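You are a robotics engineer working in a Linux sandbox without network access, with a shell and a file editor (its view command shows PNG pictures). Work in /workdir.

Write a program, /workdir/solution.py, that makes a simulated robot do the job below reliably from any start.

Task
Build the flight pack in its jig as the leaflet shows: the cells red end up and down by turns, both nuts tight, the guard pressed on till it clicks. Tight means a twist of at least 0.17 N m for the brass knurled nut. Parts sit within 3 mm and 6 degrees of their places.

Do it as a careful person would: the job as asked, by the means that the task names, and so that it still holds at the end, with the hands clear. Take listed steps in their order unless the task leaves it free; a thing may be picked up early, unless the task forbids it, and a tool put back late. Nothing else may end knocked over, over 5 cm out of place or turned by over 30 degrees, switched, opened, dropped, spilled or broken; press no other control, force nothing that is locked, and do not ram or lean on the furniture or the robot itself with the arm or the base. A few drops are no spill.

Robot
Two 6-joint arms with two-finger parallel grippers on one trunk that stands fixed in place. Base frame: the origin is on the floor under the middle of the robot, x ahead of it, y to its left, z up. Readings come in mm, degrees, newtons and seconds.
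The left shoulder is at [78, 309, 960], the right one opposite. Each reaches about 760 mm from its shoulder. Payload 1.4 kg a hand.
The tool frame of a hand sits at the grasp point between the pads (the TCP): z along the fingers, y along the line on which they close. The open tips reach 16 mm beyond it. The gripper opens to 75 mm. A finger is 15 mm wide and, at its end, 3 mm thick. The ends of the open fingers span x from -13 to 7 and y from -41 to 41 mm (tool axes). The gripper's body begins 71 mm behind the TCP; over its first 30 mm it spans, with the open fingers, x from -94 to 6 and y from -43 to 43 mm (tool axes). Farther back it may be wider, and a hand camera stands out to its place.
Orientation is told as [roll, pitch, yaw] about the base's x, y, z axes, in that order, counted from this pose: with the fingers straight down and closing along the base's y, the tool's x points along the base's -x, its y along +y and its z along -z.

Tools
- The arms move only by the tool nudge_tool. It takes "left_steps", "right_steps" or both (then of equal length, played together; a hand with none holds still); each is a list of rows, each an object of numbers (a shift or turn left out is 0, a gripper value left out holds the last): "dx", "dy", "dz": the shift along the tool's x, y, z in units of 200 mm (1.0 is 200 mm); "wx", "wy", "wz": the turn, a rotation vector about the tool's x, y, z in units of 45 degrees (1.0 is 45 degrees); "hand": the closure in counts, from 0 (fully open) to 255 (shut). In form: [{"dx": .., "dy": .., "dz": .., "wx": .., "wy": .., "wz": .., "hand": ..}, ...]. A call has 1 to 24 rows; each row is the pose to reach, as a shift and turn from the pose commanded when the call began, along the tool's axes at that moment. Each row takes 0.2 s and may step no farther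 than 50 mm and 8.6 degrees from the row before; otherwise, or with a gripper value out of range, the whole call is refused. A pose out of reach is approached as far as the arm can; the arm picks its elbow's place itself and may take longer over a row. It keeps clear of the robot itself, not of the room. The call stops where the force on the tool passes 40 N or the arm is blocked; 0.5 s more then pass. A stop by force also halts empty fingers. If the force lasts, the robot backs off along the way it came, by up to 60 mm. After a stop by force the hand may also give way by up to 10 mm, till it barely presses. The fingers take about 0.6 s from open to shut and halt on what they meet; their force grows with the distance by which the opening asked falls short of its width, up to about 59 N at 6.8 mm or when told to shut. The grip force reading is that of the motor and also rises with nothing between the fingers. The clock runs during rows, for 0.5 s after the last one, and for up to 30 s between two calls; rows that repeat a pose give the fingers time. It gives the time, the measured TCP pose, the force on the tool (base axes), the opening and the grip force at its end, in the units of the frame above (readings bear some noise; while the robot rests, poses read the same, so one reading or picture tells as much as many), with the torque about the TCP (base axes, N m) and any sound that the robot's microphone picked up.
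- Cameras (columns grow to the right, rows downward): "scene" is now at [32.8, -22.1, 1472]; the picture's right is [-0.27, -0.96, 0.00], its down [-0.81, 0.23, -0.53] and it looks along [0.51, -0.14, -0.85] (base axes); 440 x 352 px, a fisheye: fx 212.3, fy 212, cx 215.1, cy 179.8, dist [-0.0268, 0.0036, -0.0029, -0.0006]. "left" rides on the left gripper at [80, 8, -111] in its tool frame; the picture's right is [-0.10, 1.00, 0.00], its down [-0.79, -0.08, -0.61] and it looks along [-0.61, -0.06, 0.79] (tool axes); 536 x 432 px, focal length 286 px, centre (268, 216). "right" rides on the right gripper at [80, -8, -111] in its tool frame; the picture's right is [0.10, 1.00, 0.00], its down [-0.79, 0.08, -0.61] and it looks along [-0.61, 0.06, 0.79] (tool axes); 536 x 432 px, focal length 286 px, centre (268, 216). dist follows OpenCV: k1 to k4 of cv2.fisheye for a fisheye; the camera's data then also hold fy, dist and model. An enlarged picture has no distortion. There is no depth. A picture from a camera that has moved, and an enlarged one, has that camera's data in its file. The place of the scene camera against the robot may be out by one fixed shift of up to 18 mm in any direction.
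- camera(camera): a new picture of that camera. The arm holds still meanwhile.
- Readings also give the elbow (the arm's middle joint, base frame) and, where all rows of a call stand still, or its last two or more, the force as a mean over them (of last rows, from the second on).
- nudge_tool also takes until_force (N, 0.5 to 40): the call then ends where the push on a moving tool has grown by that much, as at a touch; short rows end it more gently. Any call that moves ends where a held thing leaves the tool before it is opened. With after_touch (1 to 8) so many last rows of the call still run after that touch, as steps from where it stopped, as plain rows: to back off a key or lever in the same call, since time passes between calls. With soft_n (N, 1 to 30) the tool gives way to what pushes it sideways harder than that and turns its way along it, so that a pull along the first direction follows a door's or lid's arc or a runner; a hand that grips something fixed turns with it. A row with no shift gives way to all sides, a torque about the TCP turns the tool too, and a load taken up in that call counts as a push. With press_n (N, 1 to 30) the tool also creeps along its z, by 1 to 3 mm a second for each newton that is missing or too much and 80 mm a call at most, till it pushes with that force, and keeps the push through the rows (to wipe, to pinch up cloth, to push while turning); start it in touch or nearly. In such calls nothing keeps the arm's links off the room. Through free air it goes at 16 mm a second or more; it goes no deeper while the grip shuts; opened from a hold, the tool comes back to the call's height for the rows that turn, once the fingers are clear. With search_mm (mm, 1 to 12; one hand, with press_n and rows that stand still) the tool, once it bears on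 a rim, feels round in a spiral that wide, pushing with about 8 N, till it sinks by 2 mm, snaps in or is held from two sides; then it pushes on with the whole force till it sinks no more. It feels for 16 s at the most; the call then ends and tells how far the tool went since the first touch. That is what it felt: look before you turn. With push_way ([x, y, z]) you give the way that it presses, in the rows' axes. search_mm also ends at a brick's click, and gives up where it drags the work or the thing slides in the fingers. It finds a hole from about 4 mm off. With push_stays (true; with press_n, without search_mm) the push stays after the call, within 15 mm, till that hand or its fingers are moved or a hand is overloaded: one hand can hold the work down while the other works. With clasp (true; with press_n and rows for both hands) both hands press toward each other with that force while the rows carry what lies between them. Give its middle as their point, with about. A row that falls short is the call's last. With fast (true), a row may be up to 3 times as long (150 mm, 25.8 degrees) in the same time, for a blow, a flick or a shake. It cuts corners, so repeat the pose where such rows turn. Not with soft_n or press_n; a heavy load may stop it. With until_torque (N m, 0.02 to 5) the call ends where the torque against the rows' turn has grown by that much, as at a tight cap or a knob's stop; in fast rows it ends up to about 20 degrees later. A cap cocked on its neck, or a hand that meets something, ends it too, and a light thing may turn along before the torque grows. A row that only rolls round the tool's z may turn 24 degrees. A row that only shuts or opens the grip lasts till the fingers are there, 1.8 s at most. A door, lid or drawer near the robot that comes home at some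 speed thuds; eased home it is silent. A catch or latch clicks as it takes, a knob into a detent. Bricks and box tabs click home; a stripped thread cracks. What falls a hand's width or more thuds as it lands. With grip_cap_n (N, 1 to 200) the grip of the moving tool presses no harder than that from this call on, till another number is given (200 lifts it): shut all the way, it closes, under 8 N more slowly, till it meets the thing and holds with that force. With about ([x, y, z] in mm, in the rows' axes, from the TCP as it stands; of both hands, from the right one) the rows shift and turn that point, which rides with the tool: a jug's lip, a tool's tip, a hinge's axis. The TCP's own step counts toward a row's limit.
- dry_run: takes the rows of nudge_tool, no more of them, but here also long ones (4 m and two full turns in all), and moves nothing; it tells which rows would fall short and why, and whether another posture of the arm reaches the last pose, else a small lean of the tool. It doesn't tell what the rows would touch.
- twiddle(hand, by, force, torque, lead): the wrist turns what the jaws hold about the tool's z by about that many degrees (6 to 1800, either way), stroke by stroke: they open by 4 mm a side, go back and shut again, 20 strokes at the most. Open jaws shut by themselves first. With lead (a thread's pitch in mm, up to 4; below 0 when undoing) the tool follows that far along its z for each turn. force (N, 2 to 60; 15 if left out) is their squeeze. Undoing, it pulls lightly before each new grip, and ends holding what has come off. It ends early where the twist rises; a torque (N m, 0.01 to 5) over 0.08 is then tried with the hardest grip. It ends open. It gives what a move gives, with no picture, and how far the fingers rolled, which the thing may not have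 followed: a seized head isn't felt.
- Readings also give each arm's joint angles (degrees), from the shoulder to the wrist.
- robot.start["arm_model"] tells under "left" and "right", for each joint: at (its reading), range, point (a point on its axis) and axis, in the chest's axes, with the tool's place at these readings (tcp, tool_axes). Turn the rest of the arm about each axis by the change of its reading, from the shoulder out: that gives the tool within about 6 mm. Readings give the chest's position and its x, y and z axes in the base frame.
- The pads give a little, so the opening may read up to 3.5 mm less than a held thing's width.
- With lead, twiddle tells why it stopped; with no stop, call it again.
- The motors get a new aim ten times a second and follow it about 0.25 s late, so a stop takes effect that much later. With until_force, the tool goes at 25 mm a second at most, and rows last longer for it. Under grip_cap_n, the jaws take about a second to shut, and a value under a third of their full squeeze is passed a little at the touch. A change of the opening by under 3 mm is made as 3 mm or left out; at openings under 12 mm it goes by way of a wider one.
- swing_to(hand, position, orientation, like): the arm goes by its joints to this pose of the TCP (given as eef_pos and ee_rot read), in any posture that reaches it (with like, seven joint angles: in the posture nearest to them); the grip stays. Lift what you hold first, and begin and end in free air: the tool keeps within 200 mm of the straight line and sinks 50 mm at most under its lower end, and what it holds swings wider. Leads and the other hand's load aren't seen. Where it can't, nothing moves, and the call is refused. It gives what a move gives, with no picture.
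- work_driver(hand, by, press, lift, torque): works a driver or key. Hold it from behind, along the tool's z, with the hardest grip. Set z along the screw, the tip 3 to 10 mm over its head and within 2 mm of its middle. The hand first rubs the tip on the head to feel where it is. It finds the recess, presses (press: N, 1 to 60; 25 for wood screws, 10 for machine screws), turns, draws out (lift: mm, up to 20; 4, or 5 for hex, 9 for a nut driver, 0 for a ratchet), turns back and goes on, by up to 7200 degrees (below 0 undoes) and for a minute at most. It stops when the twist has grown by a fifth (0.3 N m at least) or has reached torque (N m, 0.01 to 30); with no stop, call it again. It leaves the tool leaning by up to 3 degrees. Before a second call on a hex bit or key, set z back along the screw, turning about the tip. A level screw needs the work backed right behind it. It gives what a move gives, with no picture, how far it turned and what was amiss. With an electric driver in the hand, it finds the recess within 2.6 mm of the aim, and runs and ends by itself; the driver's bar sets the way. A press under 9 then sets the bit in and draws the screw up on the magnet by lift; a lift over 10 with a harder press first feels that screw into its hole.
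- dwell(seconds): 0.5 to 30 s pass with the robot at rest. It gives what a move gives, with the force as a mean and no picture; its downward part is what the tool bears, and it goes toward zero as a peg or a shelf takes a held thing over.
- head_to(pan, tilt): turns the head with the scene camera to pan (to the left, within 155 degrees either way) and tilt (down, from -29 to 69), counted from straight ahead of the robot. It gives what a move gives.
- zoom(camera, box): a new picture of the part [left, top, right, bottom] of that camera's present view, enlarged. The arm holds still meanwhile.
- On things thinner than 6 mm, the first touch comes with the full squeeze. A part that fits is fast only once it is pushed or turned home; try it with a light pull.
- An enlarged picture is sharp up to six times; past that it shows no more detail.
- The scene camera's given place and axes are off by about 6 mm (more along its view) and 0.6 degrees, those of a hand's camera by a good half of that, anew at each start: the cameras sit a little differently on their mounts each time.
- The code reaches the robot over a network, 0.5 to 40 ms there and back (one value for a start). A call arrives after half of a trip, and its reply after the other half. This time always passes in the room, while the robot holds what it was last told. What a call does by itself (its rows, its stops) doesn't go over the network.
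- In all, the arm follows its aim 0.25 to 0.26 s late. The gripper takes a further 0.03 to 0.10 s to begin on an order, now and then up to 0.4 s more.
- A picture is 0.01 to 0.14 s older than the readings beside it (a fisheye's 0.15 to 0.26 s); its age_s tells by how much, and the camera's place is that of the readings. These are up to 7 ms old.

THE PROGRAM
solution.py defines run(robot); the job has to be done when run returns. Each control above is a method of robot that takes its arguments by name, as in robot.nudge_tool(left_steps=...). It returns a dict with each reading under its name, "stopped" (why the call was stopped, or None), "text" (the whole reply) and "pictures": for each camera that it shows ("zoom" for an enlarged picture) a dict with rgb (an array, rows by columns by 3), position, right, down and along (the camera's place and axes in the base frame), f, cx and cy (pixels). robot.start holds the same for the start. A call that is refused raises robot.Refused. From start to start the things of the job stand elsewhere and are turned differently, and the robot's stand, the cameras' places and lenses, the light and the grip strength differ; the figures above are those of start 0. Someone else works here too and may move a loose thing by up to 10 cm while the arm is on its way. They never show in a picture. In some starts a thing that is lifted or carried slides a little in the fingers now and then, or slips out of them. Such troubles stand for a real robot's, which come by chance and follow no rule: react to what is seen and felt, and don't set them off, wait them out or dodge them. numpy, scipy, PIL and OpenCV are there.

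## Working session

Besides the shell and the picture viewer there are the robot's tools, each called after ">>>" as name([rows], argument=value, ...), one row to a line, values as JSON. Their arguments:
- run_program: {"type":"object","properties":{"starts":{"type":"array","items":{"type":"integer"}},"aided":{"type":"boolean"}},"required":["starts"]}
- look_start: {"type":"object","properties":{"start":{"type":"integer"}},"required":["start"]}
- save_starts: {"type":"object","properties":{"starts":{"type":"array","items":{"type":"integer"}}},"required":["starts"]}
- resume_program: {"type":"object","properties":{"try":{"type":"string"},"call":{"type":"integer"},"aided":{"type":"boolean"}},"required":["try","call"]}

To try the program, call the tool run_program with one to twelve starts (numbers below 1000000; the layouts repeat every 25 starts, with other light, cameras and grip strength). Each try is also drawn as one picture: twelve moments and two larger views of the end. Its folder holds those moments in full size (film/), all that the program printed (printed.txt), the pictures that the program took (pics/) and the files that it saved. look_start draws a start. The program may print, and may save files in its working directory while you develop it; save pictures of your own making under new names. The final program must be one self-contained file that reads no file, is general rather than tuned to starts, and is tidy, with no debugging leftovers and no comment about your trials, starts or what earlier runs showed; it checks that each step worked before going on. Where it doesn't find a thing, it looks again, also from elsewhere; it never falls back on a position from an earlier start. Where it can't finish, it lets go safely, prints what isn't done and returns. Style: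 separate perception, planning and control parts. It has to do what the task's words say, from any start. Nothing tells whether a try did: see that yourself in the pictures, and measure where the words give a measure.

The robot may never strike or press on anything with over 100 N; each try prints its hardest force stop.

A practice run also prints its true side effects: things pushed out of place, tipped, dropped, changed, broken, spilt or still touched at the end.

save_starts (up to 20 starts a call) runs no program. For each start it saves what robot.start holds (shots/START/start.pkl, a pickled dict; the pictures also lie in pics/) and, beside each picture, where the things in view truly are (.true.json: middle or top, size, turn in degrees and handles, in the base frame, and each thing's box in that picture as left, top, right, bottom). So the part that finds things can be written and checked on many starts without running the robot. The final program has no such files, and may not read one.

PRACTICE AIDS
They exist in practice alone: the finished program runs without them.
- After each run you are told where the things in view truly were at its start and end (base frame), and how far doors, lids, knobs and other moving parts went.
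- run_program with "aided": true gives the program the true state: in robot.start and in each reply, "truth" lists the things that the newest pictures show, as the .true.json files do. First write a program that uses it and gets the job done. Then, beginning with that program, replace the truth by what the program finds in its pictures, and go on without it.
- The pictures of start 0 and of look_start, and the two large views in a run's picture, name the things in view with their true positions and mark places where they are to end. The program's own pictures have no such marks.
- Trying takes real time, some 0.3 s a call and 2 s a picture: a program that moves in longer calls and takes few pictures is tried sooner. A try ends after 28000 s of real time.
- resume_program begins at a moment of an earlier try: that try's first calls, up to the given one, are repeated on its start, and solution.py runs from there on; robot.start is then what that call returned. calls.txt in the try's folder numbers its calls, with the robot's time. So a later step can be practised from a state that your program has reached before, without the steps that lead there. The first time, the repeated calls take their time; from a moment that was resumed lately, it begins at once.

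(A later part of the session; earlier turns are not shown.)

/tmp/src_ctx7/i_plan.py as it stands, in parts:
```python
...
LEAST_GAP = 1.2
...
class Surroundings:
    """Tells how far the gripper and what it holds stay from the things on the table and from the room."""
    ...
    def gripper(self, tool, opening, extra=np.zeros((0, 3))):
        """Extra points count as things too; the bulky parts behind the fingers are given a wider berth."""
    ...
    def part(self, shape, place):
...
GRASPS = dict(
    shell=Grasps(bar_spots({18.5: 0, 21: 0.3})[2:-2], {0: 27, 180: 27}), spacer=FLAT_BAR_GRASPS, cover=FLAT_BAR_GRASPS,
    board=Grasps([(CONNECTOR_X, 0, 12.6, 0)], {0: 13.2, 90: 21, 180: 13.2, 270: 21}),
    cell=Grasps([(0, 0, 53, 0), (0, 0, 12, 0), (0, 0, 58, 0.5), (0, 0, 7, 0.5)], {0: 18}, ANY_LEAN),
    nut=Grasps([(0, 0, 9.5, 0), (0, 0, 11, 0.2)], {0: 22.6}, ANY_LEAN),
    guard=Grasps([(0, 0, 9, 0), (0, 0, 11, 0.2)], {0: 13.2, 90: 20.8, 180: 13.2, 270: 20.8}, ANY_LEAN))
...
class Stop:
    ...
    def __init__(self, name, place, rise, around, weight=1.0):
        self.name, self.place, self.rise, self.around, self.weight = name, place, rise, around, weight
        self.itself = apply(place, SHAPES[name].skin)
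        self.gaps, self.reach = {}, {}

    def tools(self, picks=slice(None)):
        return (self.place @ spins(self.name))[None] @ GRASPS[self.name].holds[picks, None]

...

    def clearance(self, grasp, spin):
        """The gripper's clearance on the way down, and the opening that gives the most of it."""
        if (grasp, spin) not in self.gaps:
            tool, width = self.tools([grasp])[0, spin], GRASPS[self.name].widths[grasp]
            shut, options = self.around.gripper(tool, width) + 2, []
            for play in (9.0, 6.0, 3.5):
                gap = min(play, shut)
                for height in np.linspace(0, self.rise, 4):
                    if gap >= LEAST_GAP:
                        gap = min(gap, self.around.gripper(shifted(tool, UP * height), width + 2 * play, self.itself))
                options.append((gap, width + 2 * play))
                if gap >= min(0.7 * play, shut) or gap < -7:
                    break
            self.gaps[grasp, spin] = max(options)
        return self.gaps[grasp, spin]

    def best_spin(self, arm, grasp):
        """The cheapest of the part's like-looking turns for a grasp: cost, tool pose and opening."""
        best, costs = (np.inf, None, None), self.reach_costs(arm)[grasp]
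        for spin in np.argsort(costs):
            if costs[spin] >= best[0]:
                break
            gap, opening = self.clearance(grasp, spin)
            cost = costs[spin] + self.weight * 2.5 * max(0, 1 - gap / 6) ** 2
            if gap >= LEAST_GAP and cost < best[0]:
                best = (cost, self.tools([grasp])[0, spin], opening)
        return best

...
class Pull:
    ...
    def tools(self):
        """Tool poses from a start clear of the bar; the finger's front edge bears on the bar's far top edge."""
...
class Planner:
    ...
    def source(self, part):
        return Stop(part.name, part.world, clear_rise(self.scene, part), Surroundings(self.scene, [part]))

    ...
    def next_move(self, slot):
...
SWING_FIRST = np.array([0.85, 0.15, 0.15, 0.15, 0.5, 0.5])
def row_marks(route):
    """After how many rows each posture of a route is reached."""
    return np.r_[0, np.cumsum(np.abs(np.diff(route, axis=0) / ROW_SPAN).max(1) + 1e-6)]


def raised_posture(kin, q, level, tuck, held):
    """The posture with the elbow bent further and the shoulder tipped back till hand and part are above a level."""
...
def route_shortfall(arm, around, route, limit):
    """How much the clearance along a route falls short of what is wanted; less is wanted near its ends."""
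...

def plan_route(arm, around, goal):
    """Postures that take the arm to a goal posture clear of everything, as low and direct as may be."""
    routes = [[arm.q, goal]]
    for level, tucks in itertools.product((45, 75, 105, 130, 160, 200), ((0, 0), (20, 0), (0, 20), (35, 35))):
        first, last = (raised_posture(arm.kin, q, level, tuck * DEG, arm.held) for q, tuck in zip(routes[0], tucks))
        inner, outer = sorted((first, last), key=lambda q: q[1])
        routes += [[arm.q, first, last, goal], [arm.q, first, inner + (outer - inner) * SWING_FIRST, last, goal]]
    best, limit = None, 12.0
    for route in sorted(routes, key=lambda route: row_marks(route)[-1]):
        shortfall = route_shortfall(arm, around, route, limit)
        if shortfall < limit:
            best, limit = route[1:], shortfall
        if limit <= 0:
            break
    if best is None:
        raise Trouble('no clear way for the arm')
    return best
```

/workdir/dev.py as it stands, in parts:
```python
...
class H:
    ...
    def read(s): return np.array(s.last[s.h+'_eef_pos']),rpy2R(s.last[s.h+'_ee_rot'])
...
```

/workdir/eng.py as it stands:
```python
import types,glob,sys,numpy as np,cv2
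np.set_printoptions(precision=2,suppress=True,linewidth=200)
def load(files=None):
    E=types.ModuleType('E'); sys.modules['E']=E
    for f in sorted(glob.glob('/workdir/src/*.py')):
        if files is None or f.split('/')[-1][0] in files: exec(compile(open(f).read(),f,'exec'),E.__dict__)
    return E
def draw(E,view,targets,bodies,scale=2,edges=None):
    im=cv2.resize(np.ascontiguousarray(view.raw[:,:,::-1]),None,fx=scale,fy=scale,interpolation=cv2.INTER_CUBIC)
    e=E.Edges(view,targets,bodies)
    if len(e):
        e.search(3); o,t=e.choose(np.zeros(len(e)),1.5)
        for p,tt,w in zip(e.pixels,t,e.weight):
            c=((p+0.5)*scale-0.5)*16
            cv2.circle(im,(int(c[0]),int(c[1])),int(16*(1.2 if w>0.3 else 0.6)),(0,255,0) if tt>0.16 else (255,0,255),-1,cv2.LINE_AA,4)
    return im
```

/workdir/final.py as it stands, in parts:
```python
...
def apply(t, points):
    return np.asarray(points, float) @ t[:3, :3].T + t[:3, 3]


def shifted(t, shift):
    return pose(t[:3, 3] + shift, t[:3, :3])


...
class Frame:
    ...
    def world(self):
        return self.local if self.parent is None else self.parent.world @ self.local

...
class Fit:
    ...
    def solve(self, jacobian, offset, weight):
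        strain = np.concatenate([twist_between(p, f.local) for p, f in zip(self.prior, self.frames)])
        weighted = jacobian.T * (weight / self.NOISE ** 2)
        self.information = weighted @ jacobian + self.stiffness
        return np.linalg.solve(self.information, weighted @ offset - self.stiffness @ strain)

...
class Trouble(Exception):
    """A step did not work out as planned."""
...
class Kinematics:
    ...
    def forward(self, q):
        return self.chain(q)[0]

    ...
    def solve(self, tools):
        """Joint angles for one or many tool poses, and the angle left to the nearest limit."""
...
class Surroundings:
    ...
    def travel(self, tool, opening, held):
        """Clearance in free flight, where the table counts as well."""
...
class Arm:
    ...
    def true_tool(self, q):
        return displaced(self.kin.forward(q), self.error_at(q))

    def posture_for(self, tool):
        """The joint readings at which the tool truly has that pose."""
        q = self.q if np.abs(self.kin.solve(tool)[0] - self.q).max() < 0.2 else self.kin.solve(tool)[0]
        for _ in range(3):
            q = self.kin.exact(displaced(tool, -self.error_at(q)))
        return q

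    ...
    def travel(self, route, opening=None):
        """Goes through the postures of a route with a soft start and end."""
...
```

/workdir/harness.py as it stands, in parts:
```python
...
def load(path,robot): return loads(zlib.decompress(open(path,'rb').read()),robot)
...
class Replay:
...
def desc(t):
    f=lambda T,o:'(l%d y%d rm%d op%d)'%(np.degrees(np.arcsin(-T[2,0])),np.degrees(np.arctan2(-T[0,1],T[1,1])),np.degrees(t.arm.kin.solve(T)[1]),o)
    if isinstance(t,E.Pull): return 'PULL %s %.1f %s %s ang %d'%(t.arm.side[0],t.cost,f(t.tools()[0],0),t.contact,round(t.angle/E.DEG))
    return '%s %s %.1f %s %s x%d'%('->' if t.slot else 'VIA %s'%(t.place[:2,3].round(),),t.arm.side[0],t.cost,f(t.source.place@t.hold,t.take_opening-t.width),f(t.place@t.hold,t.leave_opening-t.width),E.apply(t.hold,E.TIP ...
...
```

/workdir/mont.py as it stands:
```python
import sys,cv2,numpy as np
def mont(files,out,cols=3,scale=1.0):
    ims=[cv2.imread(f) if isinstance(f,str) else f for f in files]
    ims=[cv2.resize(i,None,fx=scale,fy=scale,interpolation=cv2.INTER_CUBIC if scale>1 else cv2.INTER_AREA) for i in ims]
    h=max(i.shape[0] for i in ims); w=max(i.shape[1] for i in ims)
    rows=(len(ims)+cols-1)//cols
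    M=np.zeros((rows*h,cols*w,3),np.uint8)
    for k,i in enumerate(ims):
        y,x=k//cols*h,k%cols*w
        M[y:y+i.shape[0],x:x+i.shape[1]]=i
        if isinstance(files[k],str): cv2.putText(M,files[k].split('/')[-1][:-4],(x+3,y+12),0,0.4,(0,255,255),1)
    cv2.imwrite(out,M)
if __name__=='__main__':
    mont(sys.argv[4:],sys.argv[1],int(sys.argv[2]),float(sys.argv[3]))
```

```bash
cd /workdir; awk '/^next_move \[277/,/^take_stock \[373/' runs/040_start3/trace.txt | cut -c1-170; echo ....; awk '/^next_move \[415/,/^next_move \[501/' runs/040_start3/trace.txt | cut -c1-170
```

```text
next_move [277-277 t281] cell[510, 242, 777] y89 t179 -> l 6.1 (l-34 y99 rm28 op18) (l-34 y89 rm4 op18) x0 real 576
observe [279-282 t292] cell sup 0.96/107 tool [0.5 -0.5 -0.3 0.0 -0.4 0.1] part [-0.3 0.2 -0.0 0.0 0.0 0.0] worst 0.76/142 nut
locate [279-282 t292] cell[510, 241, 777] y89 t179 T[513, 252, 776] y-90 t180
observe [285-287 t298] cell sup 0.94/88 tool [0.1 0.0 -0.2 -0.0 -0.0 0.1] part [0.0 -0.0 -0.0 -0.0 -0.0 0.0] worst 0.58/52 nut
observe [288-290 t301] cell sup 0.93/88 tool [0.1 0.0 -0.2 -0.1 -0.0 0.1] part [0.1 -0.0 -0.0 -0.0 -0.0 -0.0] worst 0.58/58 nut
grasp [277-291 t302] cell w 17.2 miss [-0.9 -1.2 -0.3 0.2 -0.2 0.1]
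observe [292-294 t305] cell sup 0.94/67 tool [-0.1 -0.5 0.3 -0.1 0.0 -0.1] part [0.5 1.1 -0.5 0.1 -0.0 -0.0] worst 0.52/67 nut
observe [296-299 t312] cell sup 0.89/116 tool [0.4 1.0 -2.6 0.4 0.3 0.1] part [-0.0 0.0 0.5 -0.2 0.2 0.0] worst 0.82/136 cell
lower [304-307 t324] True [1.0 1.4 37.5 0.3 0.0 -0.1] F [-0.2 0.2 1.2]
bring [294-308 t327]  [0.5 0.4 28.9 0.2 0.1 -0.0] F [-1.9 0.9 -0.5]
observe [308-311 t327] cell sup 0.85/112 tool [-0.6 -0.7 0.1 0.1 0.1 -0.1] part [0.0 -0.0 0.1 0.1 -0.0 -0.0] worst 0.54/105 cell
observe [312-315 t329] cell sup 0.83/113 tool [0.1 0.1 -0.2 0.1 0.1 -0.0] part [0.0 0.0 0.0 0.0 0.0 0.0] worst 0.48/106 cell
observe [316-319 t331] cell sup 0.83/112 tool [0.3 0.2 0.1 0.0 0.0 0.0] part [-0.0 -0.0 -0.0 -0.0 0.0 0.0] worst 0.49/106 cell
observe [320-323 t333] cell sup 0.83/112 tool [-0.0 -0.2 0.0 0.0 0.0 -0.0] part [0.0 0.0 0.0 -0.0 -0.1 0.0] worst 0.52/105 cell
observe [324-327 t336] cell sup 0.84/112 tool [-0.1 -0.0 -0.2 0.0 -0.0 -0.0] part [-0.0 -0.0 -0.0 0.0 0.1 0.0] worst 0.47/105 cell
observe [328-331 t338] cell sup 0.83/111 tool [-0.1 0.0 -0.1 0.0 0.0 -0.0] part [0.0 -0.0 -0.0 0.0 0.0 0.0] worst 0.52/106 cell
observe [332-335 t340] cell sup 0.87/113 tool [0.4 0.1 0.2 -0.0 -0.0 0.0] part [0.0 -0.0 -0.1 -0.1 0.0 0.0] worst 0.48/106 cell
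observe [336-339 t342] cell sup 0.85/109 tool [0.2 0.2 -0.0 0.0 0.0 0.0] part [-0.0 0.0 0.0 0.1 0.1 0.0] worst 0.49/97 cell
align [308-339 t342] [-0.8 0.1 0.0 -0.1 0.3 0.0] h 3.6
swing [339-340 t345]  [-0.9 -2.1 13.4 -0.9 0.8 0.1] F [-3.1 0.8 1.1]
observe [340-343 t345] cell sup 0.90/97 tool [0.2 -0.0 0.9 -0.0 0.0 -0.0] part [-0.0 -0.0 -0.1 0.0 0.0 0.0] worst 0.41/83 cell
engage [308-343 t345]  [-0.7 -1.2 14.6 -1.2 0.9 -0.2] F [-3.1 0.8 1.1]
lower [343-344 t346] False [0.5 1.3 16.5 0.1 -0.6 0.2] F [4.5 -1.6 0.7]
rock [344-345 t350]
lower [345-346 t351] False [2.8 -0.2 14.4 0.1 -0.8 -0.2] F [-4.7 1.4 1.5]
rock [346-347 t354]
lower [347-348 t355] False [1.0 1.5 14.2 0.0 -1.1 -0.1] F [1.4 0.8 5.1]
rock [348-349 t358]
lower [349-350 t359] False [3.8 -0.2 14.3 -0.2 -1.8 -0.3] F [-1.7 1.4 4.8]
rock [350-351 t362]
lower [351-352 t364] False [3.8 -0.2 14.2 -0.2 -1.8 -0.2] F [0.3 1.4 4.5]
rock [352-353 t367]
slide_home [343-353 t367] False [3.8 -0.2 14.3 0.2 -1.8 -0.7] F [-1.6 1.2 4.2]
observe [356-359 t372] cell sup 0.43/113 tool [0.3 0.7 -0.3 0.0 0.0 0.1] part [0.0 -0.6 0.3 0.3 0.9 0.0] worst 0.73/135 cell
== fill cell 4 ck 359
next_move [359-359 t372] cell[556, -15, 798] y79 t178 -> r 6.6 (l34 y49 rm19 op18) (l34 y69 rm14 op18) x0 real 770
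observe [363-366 t388] cell sup 0.74/96 tool [-0.2 1.2 0.5 0.1 -0.1 -0.0] part [0.6 1.8 16.1 1.4 -0.2 -0.0] worst 0.72/170 cell
locate [363-366] RAISED Trouble('the cell has moved')
grasp [359-366] RAISED Trouble('the cell has moved')
## PRINT cell: the cell has moved
back_off [366-366 t388]
back_off [366-370 t401]
take_stock [373-382 t401] 16 ['board[424, -75, 750] y108 t0', 'spacer[485, -252, 745] y88 t0', 'cover[672, -343, 745] y-90 t0', 'cell[557, -14, 782] y-90 t179', 'nut[460,
....
next_move [415-415 t446] cell[456, -2, 773] y37 t179 -> r 4.3 (l-29 y-72 rm22 op18) (l-30 y-90 rm12 op18) x0 real 892
observe [419-422 t462] cell sup 0.81/159 tool [0.3 -0.1 0.7 -0.1 -0.3 0.0] part [0.2 0.1 -1.1 0.1 -0.9 0.0] worst 0.77/221 board
locate [419-422 t462] cell[456, -3, 773] y37 t179 T[461, 7, 772] y-142 t180
observe [423-425 t466] cell sup 0.99/106 tool [0.5 -0.7 -0.7 -0.0 -0.0 -0.1] part [0.4 -0.1 -0.0 -0.0 0.0 -0.0] worst 0.42/72 board
observe [426-428 t468] cell sup 0.99/104 tool [0.0 -0.3 -0.7 0.0 -0.0 -0.0] part [0.0 -0.1 -0.0 -0.0 0.0 -0.0] worst 0.41/69 board
grasp [415-429 t470] cell w 17.2 miss [-0.4 -0.6 1.1 0.0 -0.1 0.0]
observe [430-432 t472] cell sup 0.98/83 tool [-0.3 0.3 -0.0 -0.1 0.0 -0.0] part [-0.8 -0.2 -0.9 -0.1 -0.0 -0.0] worst 0.40/113 board
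observe [433-436 t477] cell sup 0.84/140 tool [-0.2 -0.1 -0.3 0.1 0.0 -0.1] part [0.0 0.1 0.4 0.2 -0.3 0.0] worst 0.59/78 cell
lower [436-439 t482] True [2.0 -3.4 33.8 -0.9 -0.4 0.1] F [-1.6 0.7 0.6]
bring [432-440 t484]  [0.5 -2.4 23.1 -0.4 -0.3 0.0] F [1.0 0.3 -0.7]
observe [440-443 t484] cell sup 0.85/118 tool [-0.3 -0.3 -0.6 -0.1 0.2 0.1] part [0.0 0.0 -0.1 0.0 -0.1 0.0] worst 0.54/81 cell
observe [444-447 t487] cell sup 0.83/123 tool [0.5 -0.5 0.2 -0.0 0.0 -0.0] part [0.0 -0.0 -0.2 0.1 -0.3 0.0] worst 0.53/96 cell
observe [448-451 t489] cell sup 0.82/126 tool [0.1 -0.2 -0.1 0.0 -0.0 -0.0] part [0.0 0.0 0.1 -0.0 0.2 -0.0] worst 0.53/89 cell
align [440-451 t489] [0.2 0.3 0.0 0.1 -0.1 0.0] h 4.3
swing [451-452 t492]  [0.6 -1.7 14.0 -0.2 -0.2 0.1] F [-4.3 -1.2 0.9]
observe [452-455 t492] cell sup 0.81/111 tool [0.4 0.2 1.1 0.1 0.0 0.0] part [-0.0 -0.0 -0.1 -0.1 -0.1 -0.0] worst 0.49/81 cell
engage [440-455 t492]  [0.5 -1.4 15.5 -0.6 -0.3 0.3] F [-4.3 -1.2 0.9]
lower [455-456 t494] False [-1.1 0.5 15.9 -0.2 0.2 0.3] F [1.8 -0.4 3.3]
rock [456-457 t497]
lower [457-458 t498] False [-3.3 -0.6 14.7 0.1 1.0 0.2] F [-4.3 -1.2 2.9]
rock [458-459 t501]
lower [459-460 t502] False [-2.4 0.0 14.7 0.2 0.9 0.3] F [-0.3 -1.4 5.7]
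rock [460-461 t506]
lower [461-462 t507] False [-2.3 0.1 14.8 0.2 1.0 0.4] F [0.7 -0.9 4.6]
rock [462-463 t510]
lower [463-464 t511] False [-3.5 -0.2 14.9 0.1 1.0 0.3] F [1.7 -1.5 5.9]
rock [464-465 t514]
slide_home [455-465 t514] False [-3.4 -0.3 14.9 0.1 1.0 0.4] F [0.9 -1.1 5.5]
observe [468-471 t519] cell sup 0.71/115 tool [0.4 -0.9 -0.6 0.1 0.1 -0.1] part [-0.0 0.7 14.1 -0.5 -1.9 0.0] worst 0.63/79 cell
== fill cell 5 ck 471
next_move [471-471 t519] cell[556, -56, 785] y19 t178 -> r 6.2 (l-30 y-90 rm11 op18) (l-29 y-90 rm12 op18) x0 real 1029
observe [472-475 t524] cell sup 0.68/105 tool [0.4 -0.7 -0.2 -0.1 -0.1 -0.1] part [0.4 -0.2 0.0 -0.3 -0.2 -0.0] worst 0.66/125 cell
locate [472-475 t524] cell[556, -56, 785] y19 t177 T[562, -46, 782] y-160 t180
observe [478-481 t530] cell sup 0.60/101 tool [0.1 -0.5 -0.1 0.0 -0.0 -0.0] part [0.0 -0.1 0.2 0.0 -0.0 0.0] worst 0.57/94 cell
observe [482-485 t534] cell sup 0.67/100 tool [0.5 -0.5 -0.2 -0.0 -0.0 -0.0] part [0.0 -0.0 0.4 0.1 0.0 -0.0] worst 0.47/84 cell
grasp [471-486 t535] cell w 17.2 miss [-0.8 -0.2 -0.1 -0.0 0.1 0.1]
lower [486-486 t535] True [-0.1 -2.1 1.6 -1.6 -0.1 0.2] F [-1.1 0.0 0.6]
observe [487-490 t536] cell sup 0.68/83 tool [-0.5 -0.9 -0.8 -0.1 0.1 0.0] part [-0.4 -0.5 0.4 -0.1 -0.1 0.0] worst 0.40/64 cell
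rock [490-491 t540]
lower [491-491 t540] True [0.4 -0.3 1.4 -0.1 -0.2 0.3] F [1.1 0.7 -0.6]
observe [492-495 t541] cell sup 0.71/85 tool [0.6 0.3 1.6 0.0 -0.1 0.1] part [0.1 0.0 0.1 -0.1 -0.1 -0.0] worst 0.43/56 cell
slide_home [486-495 t541] True [-0.5 -0.1 0.7 0.1 0.3 -0.2] F [1.2 -1.6 4.6]
observe [498-501 t547] cell sup 0.71/101 tool [0.1 -0.2 -0.1 0.1 -0.0 -0.1] part [0.5 -0.3 -0.1 -0.3 -0.1 -0.0] worst 0.68/142 cell
== fill cell 6 ck 501
next_move [501-501 t547] cell[566, 241, 777] y89 t179 VIA [402.0 73.0] l 5.7 (l19 y-10 rm21 op18) (l19 y-65 rm38 op18) x0 real 1092
```

```bash
cd /workdir; awk '/^next_move \[604/,/^next_move \[657/' runs/040_start5/trace.txt | cut -c1-150 | tail -22; echo ....; awk '/^next_move \[1123/,/^end/' runs/040_start5/trace.txt | cut -c1-150 | grep -v back_off; echo ....; awk '/^next_move \[1256/,/^end/' runs/040_start3/trace.txt | cut -c1-150 | grep -v back_off | tail -28
```

```text
observe [625-627 t665] board sup 0.94/240 tool [0.4 -0.5 0.2 -0.1 -0.1 -0.0] part [0.0 0.0 0.1 0.2 0.1 -0.0] worst 0.75/296 shell
observe [628-630 t667] board sup 0.94/240 tool [-0.4 0.3 -0.5 -0.0 0.0 0.0] part [-0.0 -0.0 -0.2 0.1 -0.1 -0.0] worst 0.76/294 shell
observe [631-633 t669] board sup 0.94/240 tool [-0.1 0.4 -0.3 0.0 -0.0 0.0] part [-0.1 0.0 0.2 -0.0 0.0 -0.0] worst 0.75/295 shell
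observe [634-636 t671] board sup 0.93/239 tool [-0.3 0.4 -0.1 0.0 0.0 0.1] part [-0.1 -0.0 0.2 -0.0 0.0 0.0] worst 0.76/295 shell
align [625-636 t671] [0.3 -0.2 0.0 -0.1 0.1 0.0] h 6.6
swing [636-637 t674]  [0.2 -0.5 20.3 -0.5 0.0 0.1] F [-2.0 -1.2 0.5]
observe [637-639 t674] board sup 0.92/223 tool [0.4 -0.0 0.6 0.0 -0.1 -0.0] part [-0.1 0.0 0.5 0.1 0.1 0.0] worst 0.66/143 spacer
engage [625-639 t674]  [0.2 -0.0 21.3 -0.3 0.2 0.1] F [-2.0 -1.2 0.5]
lower [639-642 t678] False [-1.4 0.3 8.1 0.1 0.4 0.1] F [0.1 -0.4 2.5]
rock [642-643 t681]
lower [643-644 t683] False [-2.3 0.7 6.3 -0.2 1.2 0.1] F [-4.6 -2.9 1.5]
rock [644-645 t686]
lower [645-646 t687] False [-2.0 0.9 7.3 -0.1 1.2 0.0] F [2.4 -0.2 1.3]
rock [646-647 t690]
lower [647-648 t691] False [-0.8 1.3 6.8 0.2 0.6 -0.1] F [0.0 -0.7 2.3]
rock [648-649 t694]
lower [649-649 t694] True [-0.6 0.2 0.6 0.1 0.4 0.4] F [-1.3 -0.9 1.2]
observe [650-652 t696] board sup 0.89/201 tool [0.3 -0.9 0.5 0.0 -0.2 -0.0] part [0.1 -0.0 -0.2 -0.2 0.3 -0.1] worst 0.65/52 spacer
slide_home [639-652 t696] True [0.4 0.6 0.6 0.5 0.9 0.1] F [4.9 0.6 5.4]
observe [655-657 t701] board sup 0.85/270 tool [-0.5 0.1 0.2 0.1 -0.2 -0.0] part [0.3 -0.3 -1.0 -0.1 -0.7 0.0] worst 0.75/301 shell
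== fill cover 9 ck 657
next_move [657-657 t701] cover[616, -329, 745] y107 t0 -> r 5.1 (l-25 y107 rm7 op18) (l-24 y-90 rm9 op18) x44 real 1386
....
next_move [1123-1123 t1530] guard[537, 361, 747] y15 t0 -> l 3.5 (l29 y-74 rm21 op17) (l30 y-1 rm8 op11) x0 real 2725
observe [1127-1130 t1547] guard sup 0.93/93 tool [0.3 1.0 -0.3 0.1 0.1 0.0] part [0.4 -0.1 -0.3 -0.1 0.1 -2.3] worst 0.96/161 rack
locate [1127-1130 t1547] guard[537, 361, 747] y13 t0 T[523, 360, 747] y-166 t0
observe [1133-1135 t1553] guard sup 0.90/71 tool [0.3 0.4 0.6 0.1 -0.0 -0.0] part [0.0 0.2 0.0 -0.0 0.0 -0.1] worst 0.93/75 rack
observe [1138-1140 t1558] guard sup 0.82/69 tool [-0.1 -0.3 -0.2 -0.0 -0.0 -0.0] part [0.0 0.5 0.0 -0.0 0.0 -0.1] worst 0.92/64 rack
grasp [1123-1141 t1560] guard w 20.0 miss [-0.9 0.6 -0.4 -0.6 0.1 0.3]
observe [1142-1144 t1563] guard sup 0.78/37 tool [-0.1 -0.3 -0.4 0.1 -0.0 -0.0] part [-0.0 -0.6 -0.0 0.0 -0.3 0.0] worst 0.92/91 rack
observe [1146-1149 t1572] guard sup 0.75/40 tool [-0.9 -1.1 0.5 -0.2 0.0 -0.3] part [0.0 0.0 -0.0 -0.2 0.0 -0.0] worst 0.61/86 spacer
bring [1144-1150 t1576]  [-0.1 -1.6 12.0 -0.3 0.2 -0.2] F [0.2 0.7 -0.2]
observe [1150-1153 t1576] guard sup 0.60/40 tool [0.9 1.3 -0.3 -0.0 -0.1 0.2] part [-0.0 -0.0 -0.0 -0.0 0.0 0.0] worst 0.59/80 board
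observe [1154-1157 t1578] guard sup 0.62/39 tool [-0.2 -0.2 -0.1 -0.0 0.1 -0.0] part [0.0 -0.0 -0.0 -0.0 -0.1 -0.0] worst 0.62/77 spacer
observe [1158-1161 t1582] guard sup 0.65/40 tool [-0.1 -0.1 -0.1 -0.0 0.0 -0.0] part [-0.0 -0.0 -0.0 0.0 0.1 0.1] worst 0.61/82 spacer
observe [1162-1165 t1585] guard sup 0.69/39 tool [0.1 -0.3 0.2 -0.0 -0.0 -0.0] part [-0.0 0.0 0.0 -0.1 -0.1 -0.0] worst 0.62/79 board
observe [1166-1169 t1587] guard sup 0.64/33 tool [-0.1 -0.1 -0.0 -0.0 0.0 -0.0] part [-0.0 0.0 0.0 -0.1 -0.1 -0.0] worst 0.62/80 spacer
observe [1170-1173 t1590] guard sup 0.64/33 tool [-0.2 -0.2 -0.2 0.0 0.0 -0.0] part [0.0 -0.0 -0.0 -0.1 -0.0 0.0] worst 0.64/77 spacer
observe [1174-1177 t1593] guard sup 0.65/40 tool [0.1 0.3 -0.3 0.0 -0.0 0.0] part [-0.0 -0.0 -0.0 -0.0 -0.0 -0.0] worst 0.62/62 board
observe [1178-1181 t1596] guard sup 0.68/40 tool [0.7 0.5 0.5 0.0 -0.1 0.1] part [0.0 0.0 0.0 -0.0 0.1 0.1] worst 0.62/77 board
observe [1182-1185 t1599] guard sup 0.69/39 tool [0.2 0.2 0.3 0.0 0.0 0.0] part [0.0 0.0 0.0 -0.0 -0.0 -0.0] worst 0.62/79 board
observe [1186-1189 t1602] guard sup 0.69/39 tool [0.1 0.4 -0.1 0.0 0.0 0.1] part [0.0 -0.1 -0.0 0.0 -0.0 -0.0] worst 0.64/76 spacer
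align [1150-1190 t1604] [-0.7 0.1 0.0 0.4 -0.3 -0.0] h 4.0
swing [1190-1191 t1607]  [-0.3 0.3 5.0 1.0 -0.7 -0.0] F [-0.5 1.1 1.6]
observe [1191-1194 t1607] guard sup 0.68/40 tool [0.1 -0.2 1.1 -0.1 -0.0 0.0] part [0.0 -0.0 -0.0 0.0 -0.0 -0.0] worst 0.64/76 spacer
rock [1194-1195 t1611]
observe [1195-1198 t1611] guard sup 0.65/34 tool [-0.4 -0.5 -0.1 0.0 0.0 -0.1] part [0.0 0.1 0.0 -0.1 -0.0 -0.0] worst 0.64/77 spacer
engage [1150-1198 t1611]  [0.9 1.6 1.2 1.3 -0.5 -0.9] F [-0.6 1.7 2.5]
!! 1200 nudge_tool None ['heard: snap'] 20.0 44.4
press_till_click [1198-1200 t1616]  [-0.5 -2.0 -7.6 0.4 -0.2 -0.9] F [0.5 -1.4 17.5]
observe [1203-1206 t1621] guard sup 0.92/65 tool [-0.2 0.3 -1.0 -0.0 0.0 -0.0] part [-0.1 0.5 0.4 0.3 -0.3 -0.3] worst 0.54/68 board
## PRINT The flight pack is built.
end 1212 1635.2 real 2900.249142408371
....
locate [1259-1262 t1784] guard[503, 331, 747] y54 t0 T[505, 340, 747] y55 t0
observe [1265-1267 t1790] guard sup 0.98/64 tool [-0.1 0.2 0.2 -0.1 0.0 -0.0] part [0.5 0.1 -0.0 -0.0 -0.0 -0.1] worst 0.95/79 rack
observe [1269-1271 t1794] guard sup 0.89/56 tool [-0.1 0.2 -0.2 -0.0 0.1 -0.0] part [-0.0 -0.3 0.0 0.0 -0.0 -0.2] worst 0.86/76 rack
grasp [1256-1272 t1795] guard w 19.9 miss [0.5 0.4 -0.5 -0.1 0.2 -0.3]
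observe [1273-1275 t1798] guard sup 0.86/40 tool [0.1 -0.5 0.0 -0.1 0.1 0.0] part [-0.0 0.5 0.5 0.6 -0.2 -0.0] worst 0.96/105 rack
observe [1277-1280 t1806] guard sup 0.97/40 tool [-0.6 -0.9 0.1 0.0 0.0 -0.2] part [0.0 0.1 -0.0 0.2 0.1 0.0] worst 0.28/164 nut
bring [1275-1281 t1809]  [-2.1 2.6 15.3 0.3 0.2 0.2] F [-2.3 2.7 -0.6]
observe [1281-1284 t1809] guard sup 0.95/40 tool [0.5 1.1 0.1 0.1 -0.1 0.1] part [-0.0 0.0 0.0 -0.0 0.0 -0.0] worst 0.32/173 nut
observe [1285-1288 t1811] guard sup 0.90/40 tool [-0.5 -0.1 -0.6 0.0 0.1 0.1] part [-0.0 0.0 0.0 -0.0 -0.1 -0.0] worst 0.27/175 nut
observe [1289-1292 t1814] guard sup 0.85/40 tool [-0.1 -0.5 -0.1 -0.1 0.0 -0.0] part [-0.0 0.0 -0.0 0.1 -0.1 -0.0] worst 0.29/88 nut
observe [1293-1296 t1817] guard sup 0.86/40 tool [-0.0 -0.2 0.1 -0.0 -0.0 -0.0] part [-0.0 0.0 0.0 -0.0 0.0 -0.0] worst 0.32/173 nut
observe [1297-1300 t1819] guard sup 0.81/40 tool [-0.0 -0.2 0.2 -0.0 -0.0 -0.0] part [0.0 0.0 0.0 0.0 0.0 -0.0] worst 0.31/173 nut
observe [1301-1304 t1821] guard sup 0.85/40 tool [-0.0 -0.2 0.0 0.0 -0.0 -0.0] part [-0.0 0.0 0.0 0.0 0.0 -0.0] worst 0.32/173 nut
observe [1305-1308 t1824] guard sup 0.85/34 tool [-0.0 -0.0 0.1 0.1 -0.0 -0.1] part [0.0 0.0 -0.0 0.0 -0.1 -0.0] worst 0.31/89 nut
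observe [1309-1312 t1826] guard sup 0.78/40 tool [-0.0 -0.1 0.0 -0.0 -0.0 0.0] part [0.0 0.0 0.0 -0.0 -0.0 -0.0] worst 0.32/173 nut
observe [1313-1316 t1829] guard sup 0.79/40 tool [0.0 -0.1 -0.0 0.0 -0.0 -0.0] part [-0.0 -0.0 -0.0 0.0 -0.1 -0.0] worst 0.32/171 nut
observe [1317-1320 t1831] guard sup 0.91/40 tool [-0.0 -0.2 -0.1 -0.0 -0.0 -0.0] part [0.0 -0.0 -0.0 0.0 -0.0 -0.0] worst 0.32/171 nut
align [1281-1320 t1831] [-0.3 0.2 0.0 -0.6 -0.2 0.0] h 4.8
swing [1320-1321 t1834]  [-0.4 -0.1 5.4 -1.6 -0.4 0.1] F [-3.0 1.9 1.2]
observe [1321-1324 t1834] guard sup 0.91/39 tool [0.0 -0.0 1.1 0.0 -0.1 -0.1] part [-0.0 0.1 0.0 -0.0 0.1 0.0] worst 0.31/82 nut
rock [1324-1325 t1838]
observe [1325-1328 t1838] guard sup 0.81/40 tool [-0.1 0.1 -0.1 0.1 -0.1 -0.0] part [0.0 0.1 0.0 0.0 0.0 0.0] worst 0.34/81 nut
engage [1281-1328 t1838]  [0.4 0.0 2.0 -1.9 0.2 -0.6] F [-3.3 3.4 0.5]
!! 1330 nudge_tool stopped in row 7 (left hand): the arm was blocked; the commanded pose is now the measured one ['heard: snap'] 19.9 44.5
press_till_click [1328-1331 t1845]  [1.7 0.1 1.4 -2.0 0.3 -0.7] F [-0.7 0.2 0.7]
observe [1334-1337 t1850] guard sup 0.54/58 tool [1.2 1.4 0.4 0.2 -0.1 0.2] part [1.7 0.4 0.2 0.1 0.5 0.1] worst 0.29/183 nut
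## PRINT The flight pack is built.
end 1344 1864.4 real 3179.353150367737
```

```bash
cd /workdir; cat t_route.py; python3 - <<'E'
def sub(path, old, new):
    s=open(path).read(); assert s.count(old)==1,(path,old,s.count(old)); open(path,'w').write(s.replace(old,new))
P='src/i_plan.py'
s=open(P).read()
i=s.index('def plan_route(')
s=s[:i]+'''def arches(arm, start, goal):
    """Ways between two postures: direct, and over several levels with the elbow more or less tucked in."""
    routes = [[start, goal]]
    for level, tucks in itertools.product((45, 75, 105, 130, 160, 200), ((0, 0), (20, 0), (0, 20), (35, 35))):
        first, last = (raised_posture(arm.kin, q, level, tuck * DEG, arm.held) for q, tuck in zip(routes[0], tucks))
        inner, outer = sorted((first, last), key=lambda q: q[1])
        routes += [[start, first, last, goal], [start, first, inner + (outer - inner) * SWING_FIRST, last, goal]]
    return sorted(routes, key=lambda route: row_marks(route)[-1])


def plan_route(arm, around, goal):
    """Postures that take the arm to a goal posture clear of everything, as low and direct as may be.

    Where it is tight, the hand first goes straight up, or comes straight down at the end.
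    """
    best, limit = None, 12.0
    for rises in ((0, 0), (0, 50), (50, 0), (50, 50), (25, 25)):
        ends = np.array([shifted(arm.kin.forward(q), UP * rise) for q, rise in zip((arm.q, goal), rises)])
        postures, room = arm.kin.solve(ends)
        if limit > 4 and (room[np.array(rises) > 0] > 2 * DEG).all():
            for route in arches(arm, *np.where(np.array(rises)[:, None] > 0, postures, (arm.q, goal))):
                shortfall = route_shortfall(arm, around, [arm.q, *route, goal], limit) if limit > 0 else np.inf
                if shortfall < limit:
                    best, limit = [*route, goal], shortfall
    if best is None:
        raise Trouble('no clear way for the arm')
    return best
'''
open(P,'w').write(s)
sub(P,'''    def clearance(self, grasp, spin):
        """The gripper's clearance on the way down, and the opening that gives the most of it."""
        if (grasp, spin) not in self.gaps:
            tool, width = self.tools([grasp])[0, spin], GRASPS[self.name].widths[grasp]
            shut, options = self.around.gripper(tool, width) + 2, []
''','''    def crowding(self, grasp, spin):
        """The cost of the gripper's nearness to things on its way down, and the opening that gives the most room."""
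        if (grasp, spin) not in self.crowdings:
            tool, width = self.tools([grasp])[0, spin], GRASPS[self.name].widths[grasp]
            shut, options = self.around.gripper(tool, width) + 2, []
''')
sub(P,'''            self.gaps[grasp, spin] = max(options)
        return self.gaps[grasp, spin]
''','''            gap, opening = max(options)
            cost = 2.5 * max(0, 1 - gap / 6) ** 2 + 3 * (shut < 2.8) if gap >= LEAST_GAP else np.inf
            self.crowdings[grasp, spin] = cost, opening
        return self.crowdings[grasp, spin]
''')
sub(P,'''            gap, opening = self.clearance(grasp, spin)
            cost = costs[spin] + self.weight * 2.5 * max(0, 1 - gap / 6) ** 2
            if gap >= LEAST_GAP and cost < best[0]:
''','''            crowding, opening = self.crowding(grasp, spin)
            cost = costs[spin] + self.weight * crowding
            if cost < best[0]:
''')
sub(P,"self.gaps, self.reach = {}, {}","self.crowdings, self.reach = {}, {}")
E
cat > /tmp/t1.py <<'E'
import sys; sys.path.insert(0,'/workdir')
from harness import *
for run,ck,slot in (('040_start3',277,4),('040_start3',415,5),('040_start3',538,6),('040_start7',160,1),('040_start7',372,4),('040_start5',333,4),('040_start0',456,6),('040_start7',65,0)):
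    J=load(f'runs/{run}/ck_{ck:04d}.pkl',Replay([]))
    t=time.time(); p=J.planner.next_move(E.SLOTS[slot]); 
    tool=p.place@p.hold
    print(run,ck,desc(p),'shut %.1f'%p.target.around.gripper(tool,p.width),'spot',E.apply(p.hold,E.TIP),'%.1fs'%(time.time()-t))
    arm=p.arm; q=arm.posture_for(E.shifted(p.part.world@p.hold,E.UP*p.source.rise)); t=time.time()
    ar=E.Surroundings(J.scene); r=E.plan_route(arm,ar,q); print('   route',len(r),'short %.1f'%E.route_shortfall(arm,ar,[arm.q,*r],99),'%.1fs'%(time.time()-t))
E
python3 /tmp/t1.py
```

```text
import sys,time,numpy as np
from t_plan import *
for s in map(int,sys.argv[1:]):
    t0=time.time(); sc,arms=scene(s); print('start',s,sc.jig.world[:2,3].round()); stats=[]
    for a in arms: a.q=a.park_posture; a.parked=True
    def go(arm,goal,what):
        t=time.time(); around=E.Surroundings(sc,[arm.held])
        try:
            r=E.plan_route(arm,around,goal); full=[arm.q,*r]; sh=E.route_shortfall(arm,around,full,99)
            stats.append((E.row_marks(full)[-1],len(r),sh,time.time()-t,min(q[1] for q in full)/E.DEG))
            if sh>3: print('     tight',what,round(sh))
        except E.Trouble as e: print('     NO ROUTE',what,(arm.q/E.DEG).round(),(goal/E.DEG).round())
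        arm.q=goal; arm.tool.local=arm.kin.forward(goal); arm.parked=goal is arm.park_posture
    def each(t):
        arm=t.arm
        for o in arms:
            if o is not arm and not o.parked: go(o,o.park_posture,'park')
        if isinstance(t,E.Pull):
            go(arm,arm.kin.exact(E.shifted(t.tools()[0],E.UP*30)),'pull'); arm.opening=0; arm.q=arm.kin.exact(E.shifted(t.tools()[-1],E.UP*30)); return
        go(arm,arm.kin.exact(E.shifted(t.part.world@t.hold,E.UP*t.source.rise)),'to '+t.part.name)
        old=t.part.local; t.part.parent=arm.tool; t.part.local=E.inverse(t.hold); arm.held=t.part; arm.opening=t.width
        go(arm,arm.kin.exact(E.shifted(t.place@t.hold,E.UP*t.target.rise)),'with '+t.part.name)
        t.part.parent=None; t.part.local=old; arm.held=None; arm.opening=t.leave_opening
        arm.q=arm.kin.exact(E.shifted(t.place@t.hold,E.UP*30))
    legs=play(sc,arms,E.SLOTS,False,each); out=[]
    for nut in sc.named('nut'):
        if nut.parent is None: continue
        st=E.plan_stroke(arms,nut,E.Surroundings(sc,[nut]))
        out.append((st.arm.side,round(st.span/E.DEG),round(np.degrees(np.arccos(-st.hold[2,2])))))
    S=np.array(stats); print('   legs',legs,'flights %d rows %d, plan %.0fs, min j2 %d'%(len(S),S[:,0].sum(),S[:,3].sum(),S[:,4].min()),'strokes',out,'%.0fs'%(time.time()-t0))
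040_start3 277 -> l 10.6 (l-34 y99 rm28 op18) (l-34 y89 rm4 op18) x0 shut -0.2 spot [-0.0  0.0 12.0] 5.5s
   route 5 short 0.0 0.3s
040_start3 415 -> r 8.8 (l44 y77 rm36 op18) (l45 y89 rm13 op18) x0 shut 1.0 spot [-0.0  0.0  7.0] 0.4s
   route 5 short 0.0 0.2s
040_start3 538 -> r 2.2 (l-24 y154 rm19 op18) (l-24 y-90 rm14 op18) x0 shut 4.7 spot [ 0.0  0.0 12.0] 0.1s
   route 5 short 0.0 0.2s
040_start7 160 -> l 2.0 (l-24 y-109 rm25 op18) (l-24 y90 rm13 op18) x0 shut 4.7 spot [-0.0  0.0 53.0] 0.6s
   route 5 short 0.0 0.3s
040_start7 372 -> l 4.8 (l34 y20 rm33 op18) (l34 y-79 rm15 op18) x0 shut 1.0 spot [-0.0  0.0  7.0] 0.7s
   route 5 short 0.0 0.1s
040_start5 333 -> l 2.6 (l29 y-70 rm23 op18) (l29 y-80 rm13 op18) x0 shut 2.6 spot [0.0 0.0 7.0] 0.9s
   route 5 short 0.0 0.4s
040_start0 456 -> r 7.4 (l49 y40 rm14 op18) (l50 y80 rm22 op18) x0 shut 2.8 spot [ 0.0 -0.0 12.0] 0.1s
   route 5 short 0.0 0.4s
040_start7 65 -> r 8.4 (l39 y54 rm40 op18) (l40 y90 rm9 op18) x60 shut 4.0 spot [60.0 -0.0 21.0] 0.1sTraceback (most recent call last):
  File "/tmp/t1.py", line 9, in <module>
    ar=E.Surroundings(J.scene); r=E.plan_route(arm,ar,q); print('   route',len(r),'short %.1f'%E.route_shortfall(arm,ar,[arm.q,*r],99),'%.1fs'%(time.time()-t))
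                                  ~~~~~~~~~~~~^^^^^^^^^^
  File "/workdir/src/i_plan.py", line 509, in plan_route
    raise Trouble('no clear way for the arm')
E.Trouble: no clear way for the arm
```

```bash
cd /workdir; cat > /tmp/t2.py <<'E'
import sys; sys.path.insert(0,'/workdir')
from harness import *
J=load('runs/040_start7/ck_0065.pkl',Replay([]))
p=J.planner.next_move(E.SLOTS[0]); arm=p.arm
q=arm.posture_for(E.shifted(p.part.world@p.hold,E.UP*p.source.rise)); ar=E.Surroundings(J.scene)
print('opening',arm.opening,p.take_opening,'q',q/E.DEG,arm.q/E.DEG)
for rise in (0,25,50,80):
    T=E.shifted(arm.true_tool(q),E.UP*rise); print(rise,ar.travel(T,arm.opening,None),ar.travel(T,p.take_opening,None),arm.kin.solve(T)[1]/E.DEG)
for r in E.arches(arm,arm.q,arm.kin.solve(E.shifted(arm.kin.forward(q),E.UP*50))[0])[::4]:
    print(len(r),E.route_shortfall(arm,ar,[arm.q,*r,q],99))
E
python3 /tmp/t2.py
```

```text
opening 18.4 45.0 q [ 18.3  20.4 133.0  -8.9  67.7 -28.1] [-51.0   0.0 104.9  75.3  90.1  -6.1]
0 4.901599121093749 14.40106201171875 42.08762087303965
25 6.785083007812499 18.287221185913083 43.75380753836747
50 8.552874755859374 20.0850830078125 45.991102432355184
80 28.656969330444333 28.656969330444333 48.92885326922416
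2 18.726704869995118
4 13.86475830078125
4 21.414990234375
4 13.86268310546875
4 13.863201904296876
5 13.86475830078125
5 13.864453125
5 14.401593017578126
4 13.864117431640626
5 13.864453125
4 16.483866967163085
5 13.864117431640626
5 21.569561767578126
```

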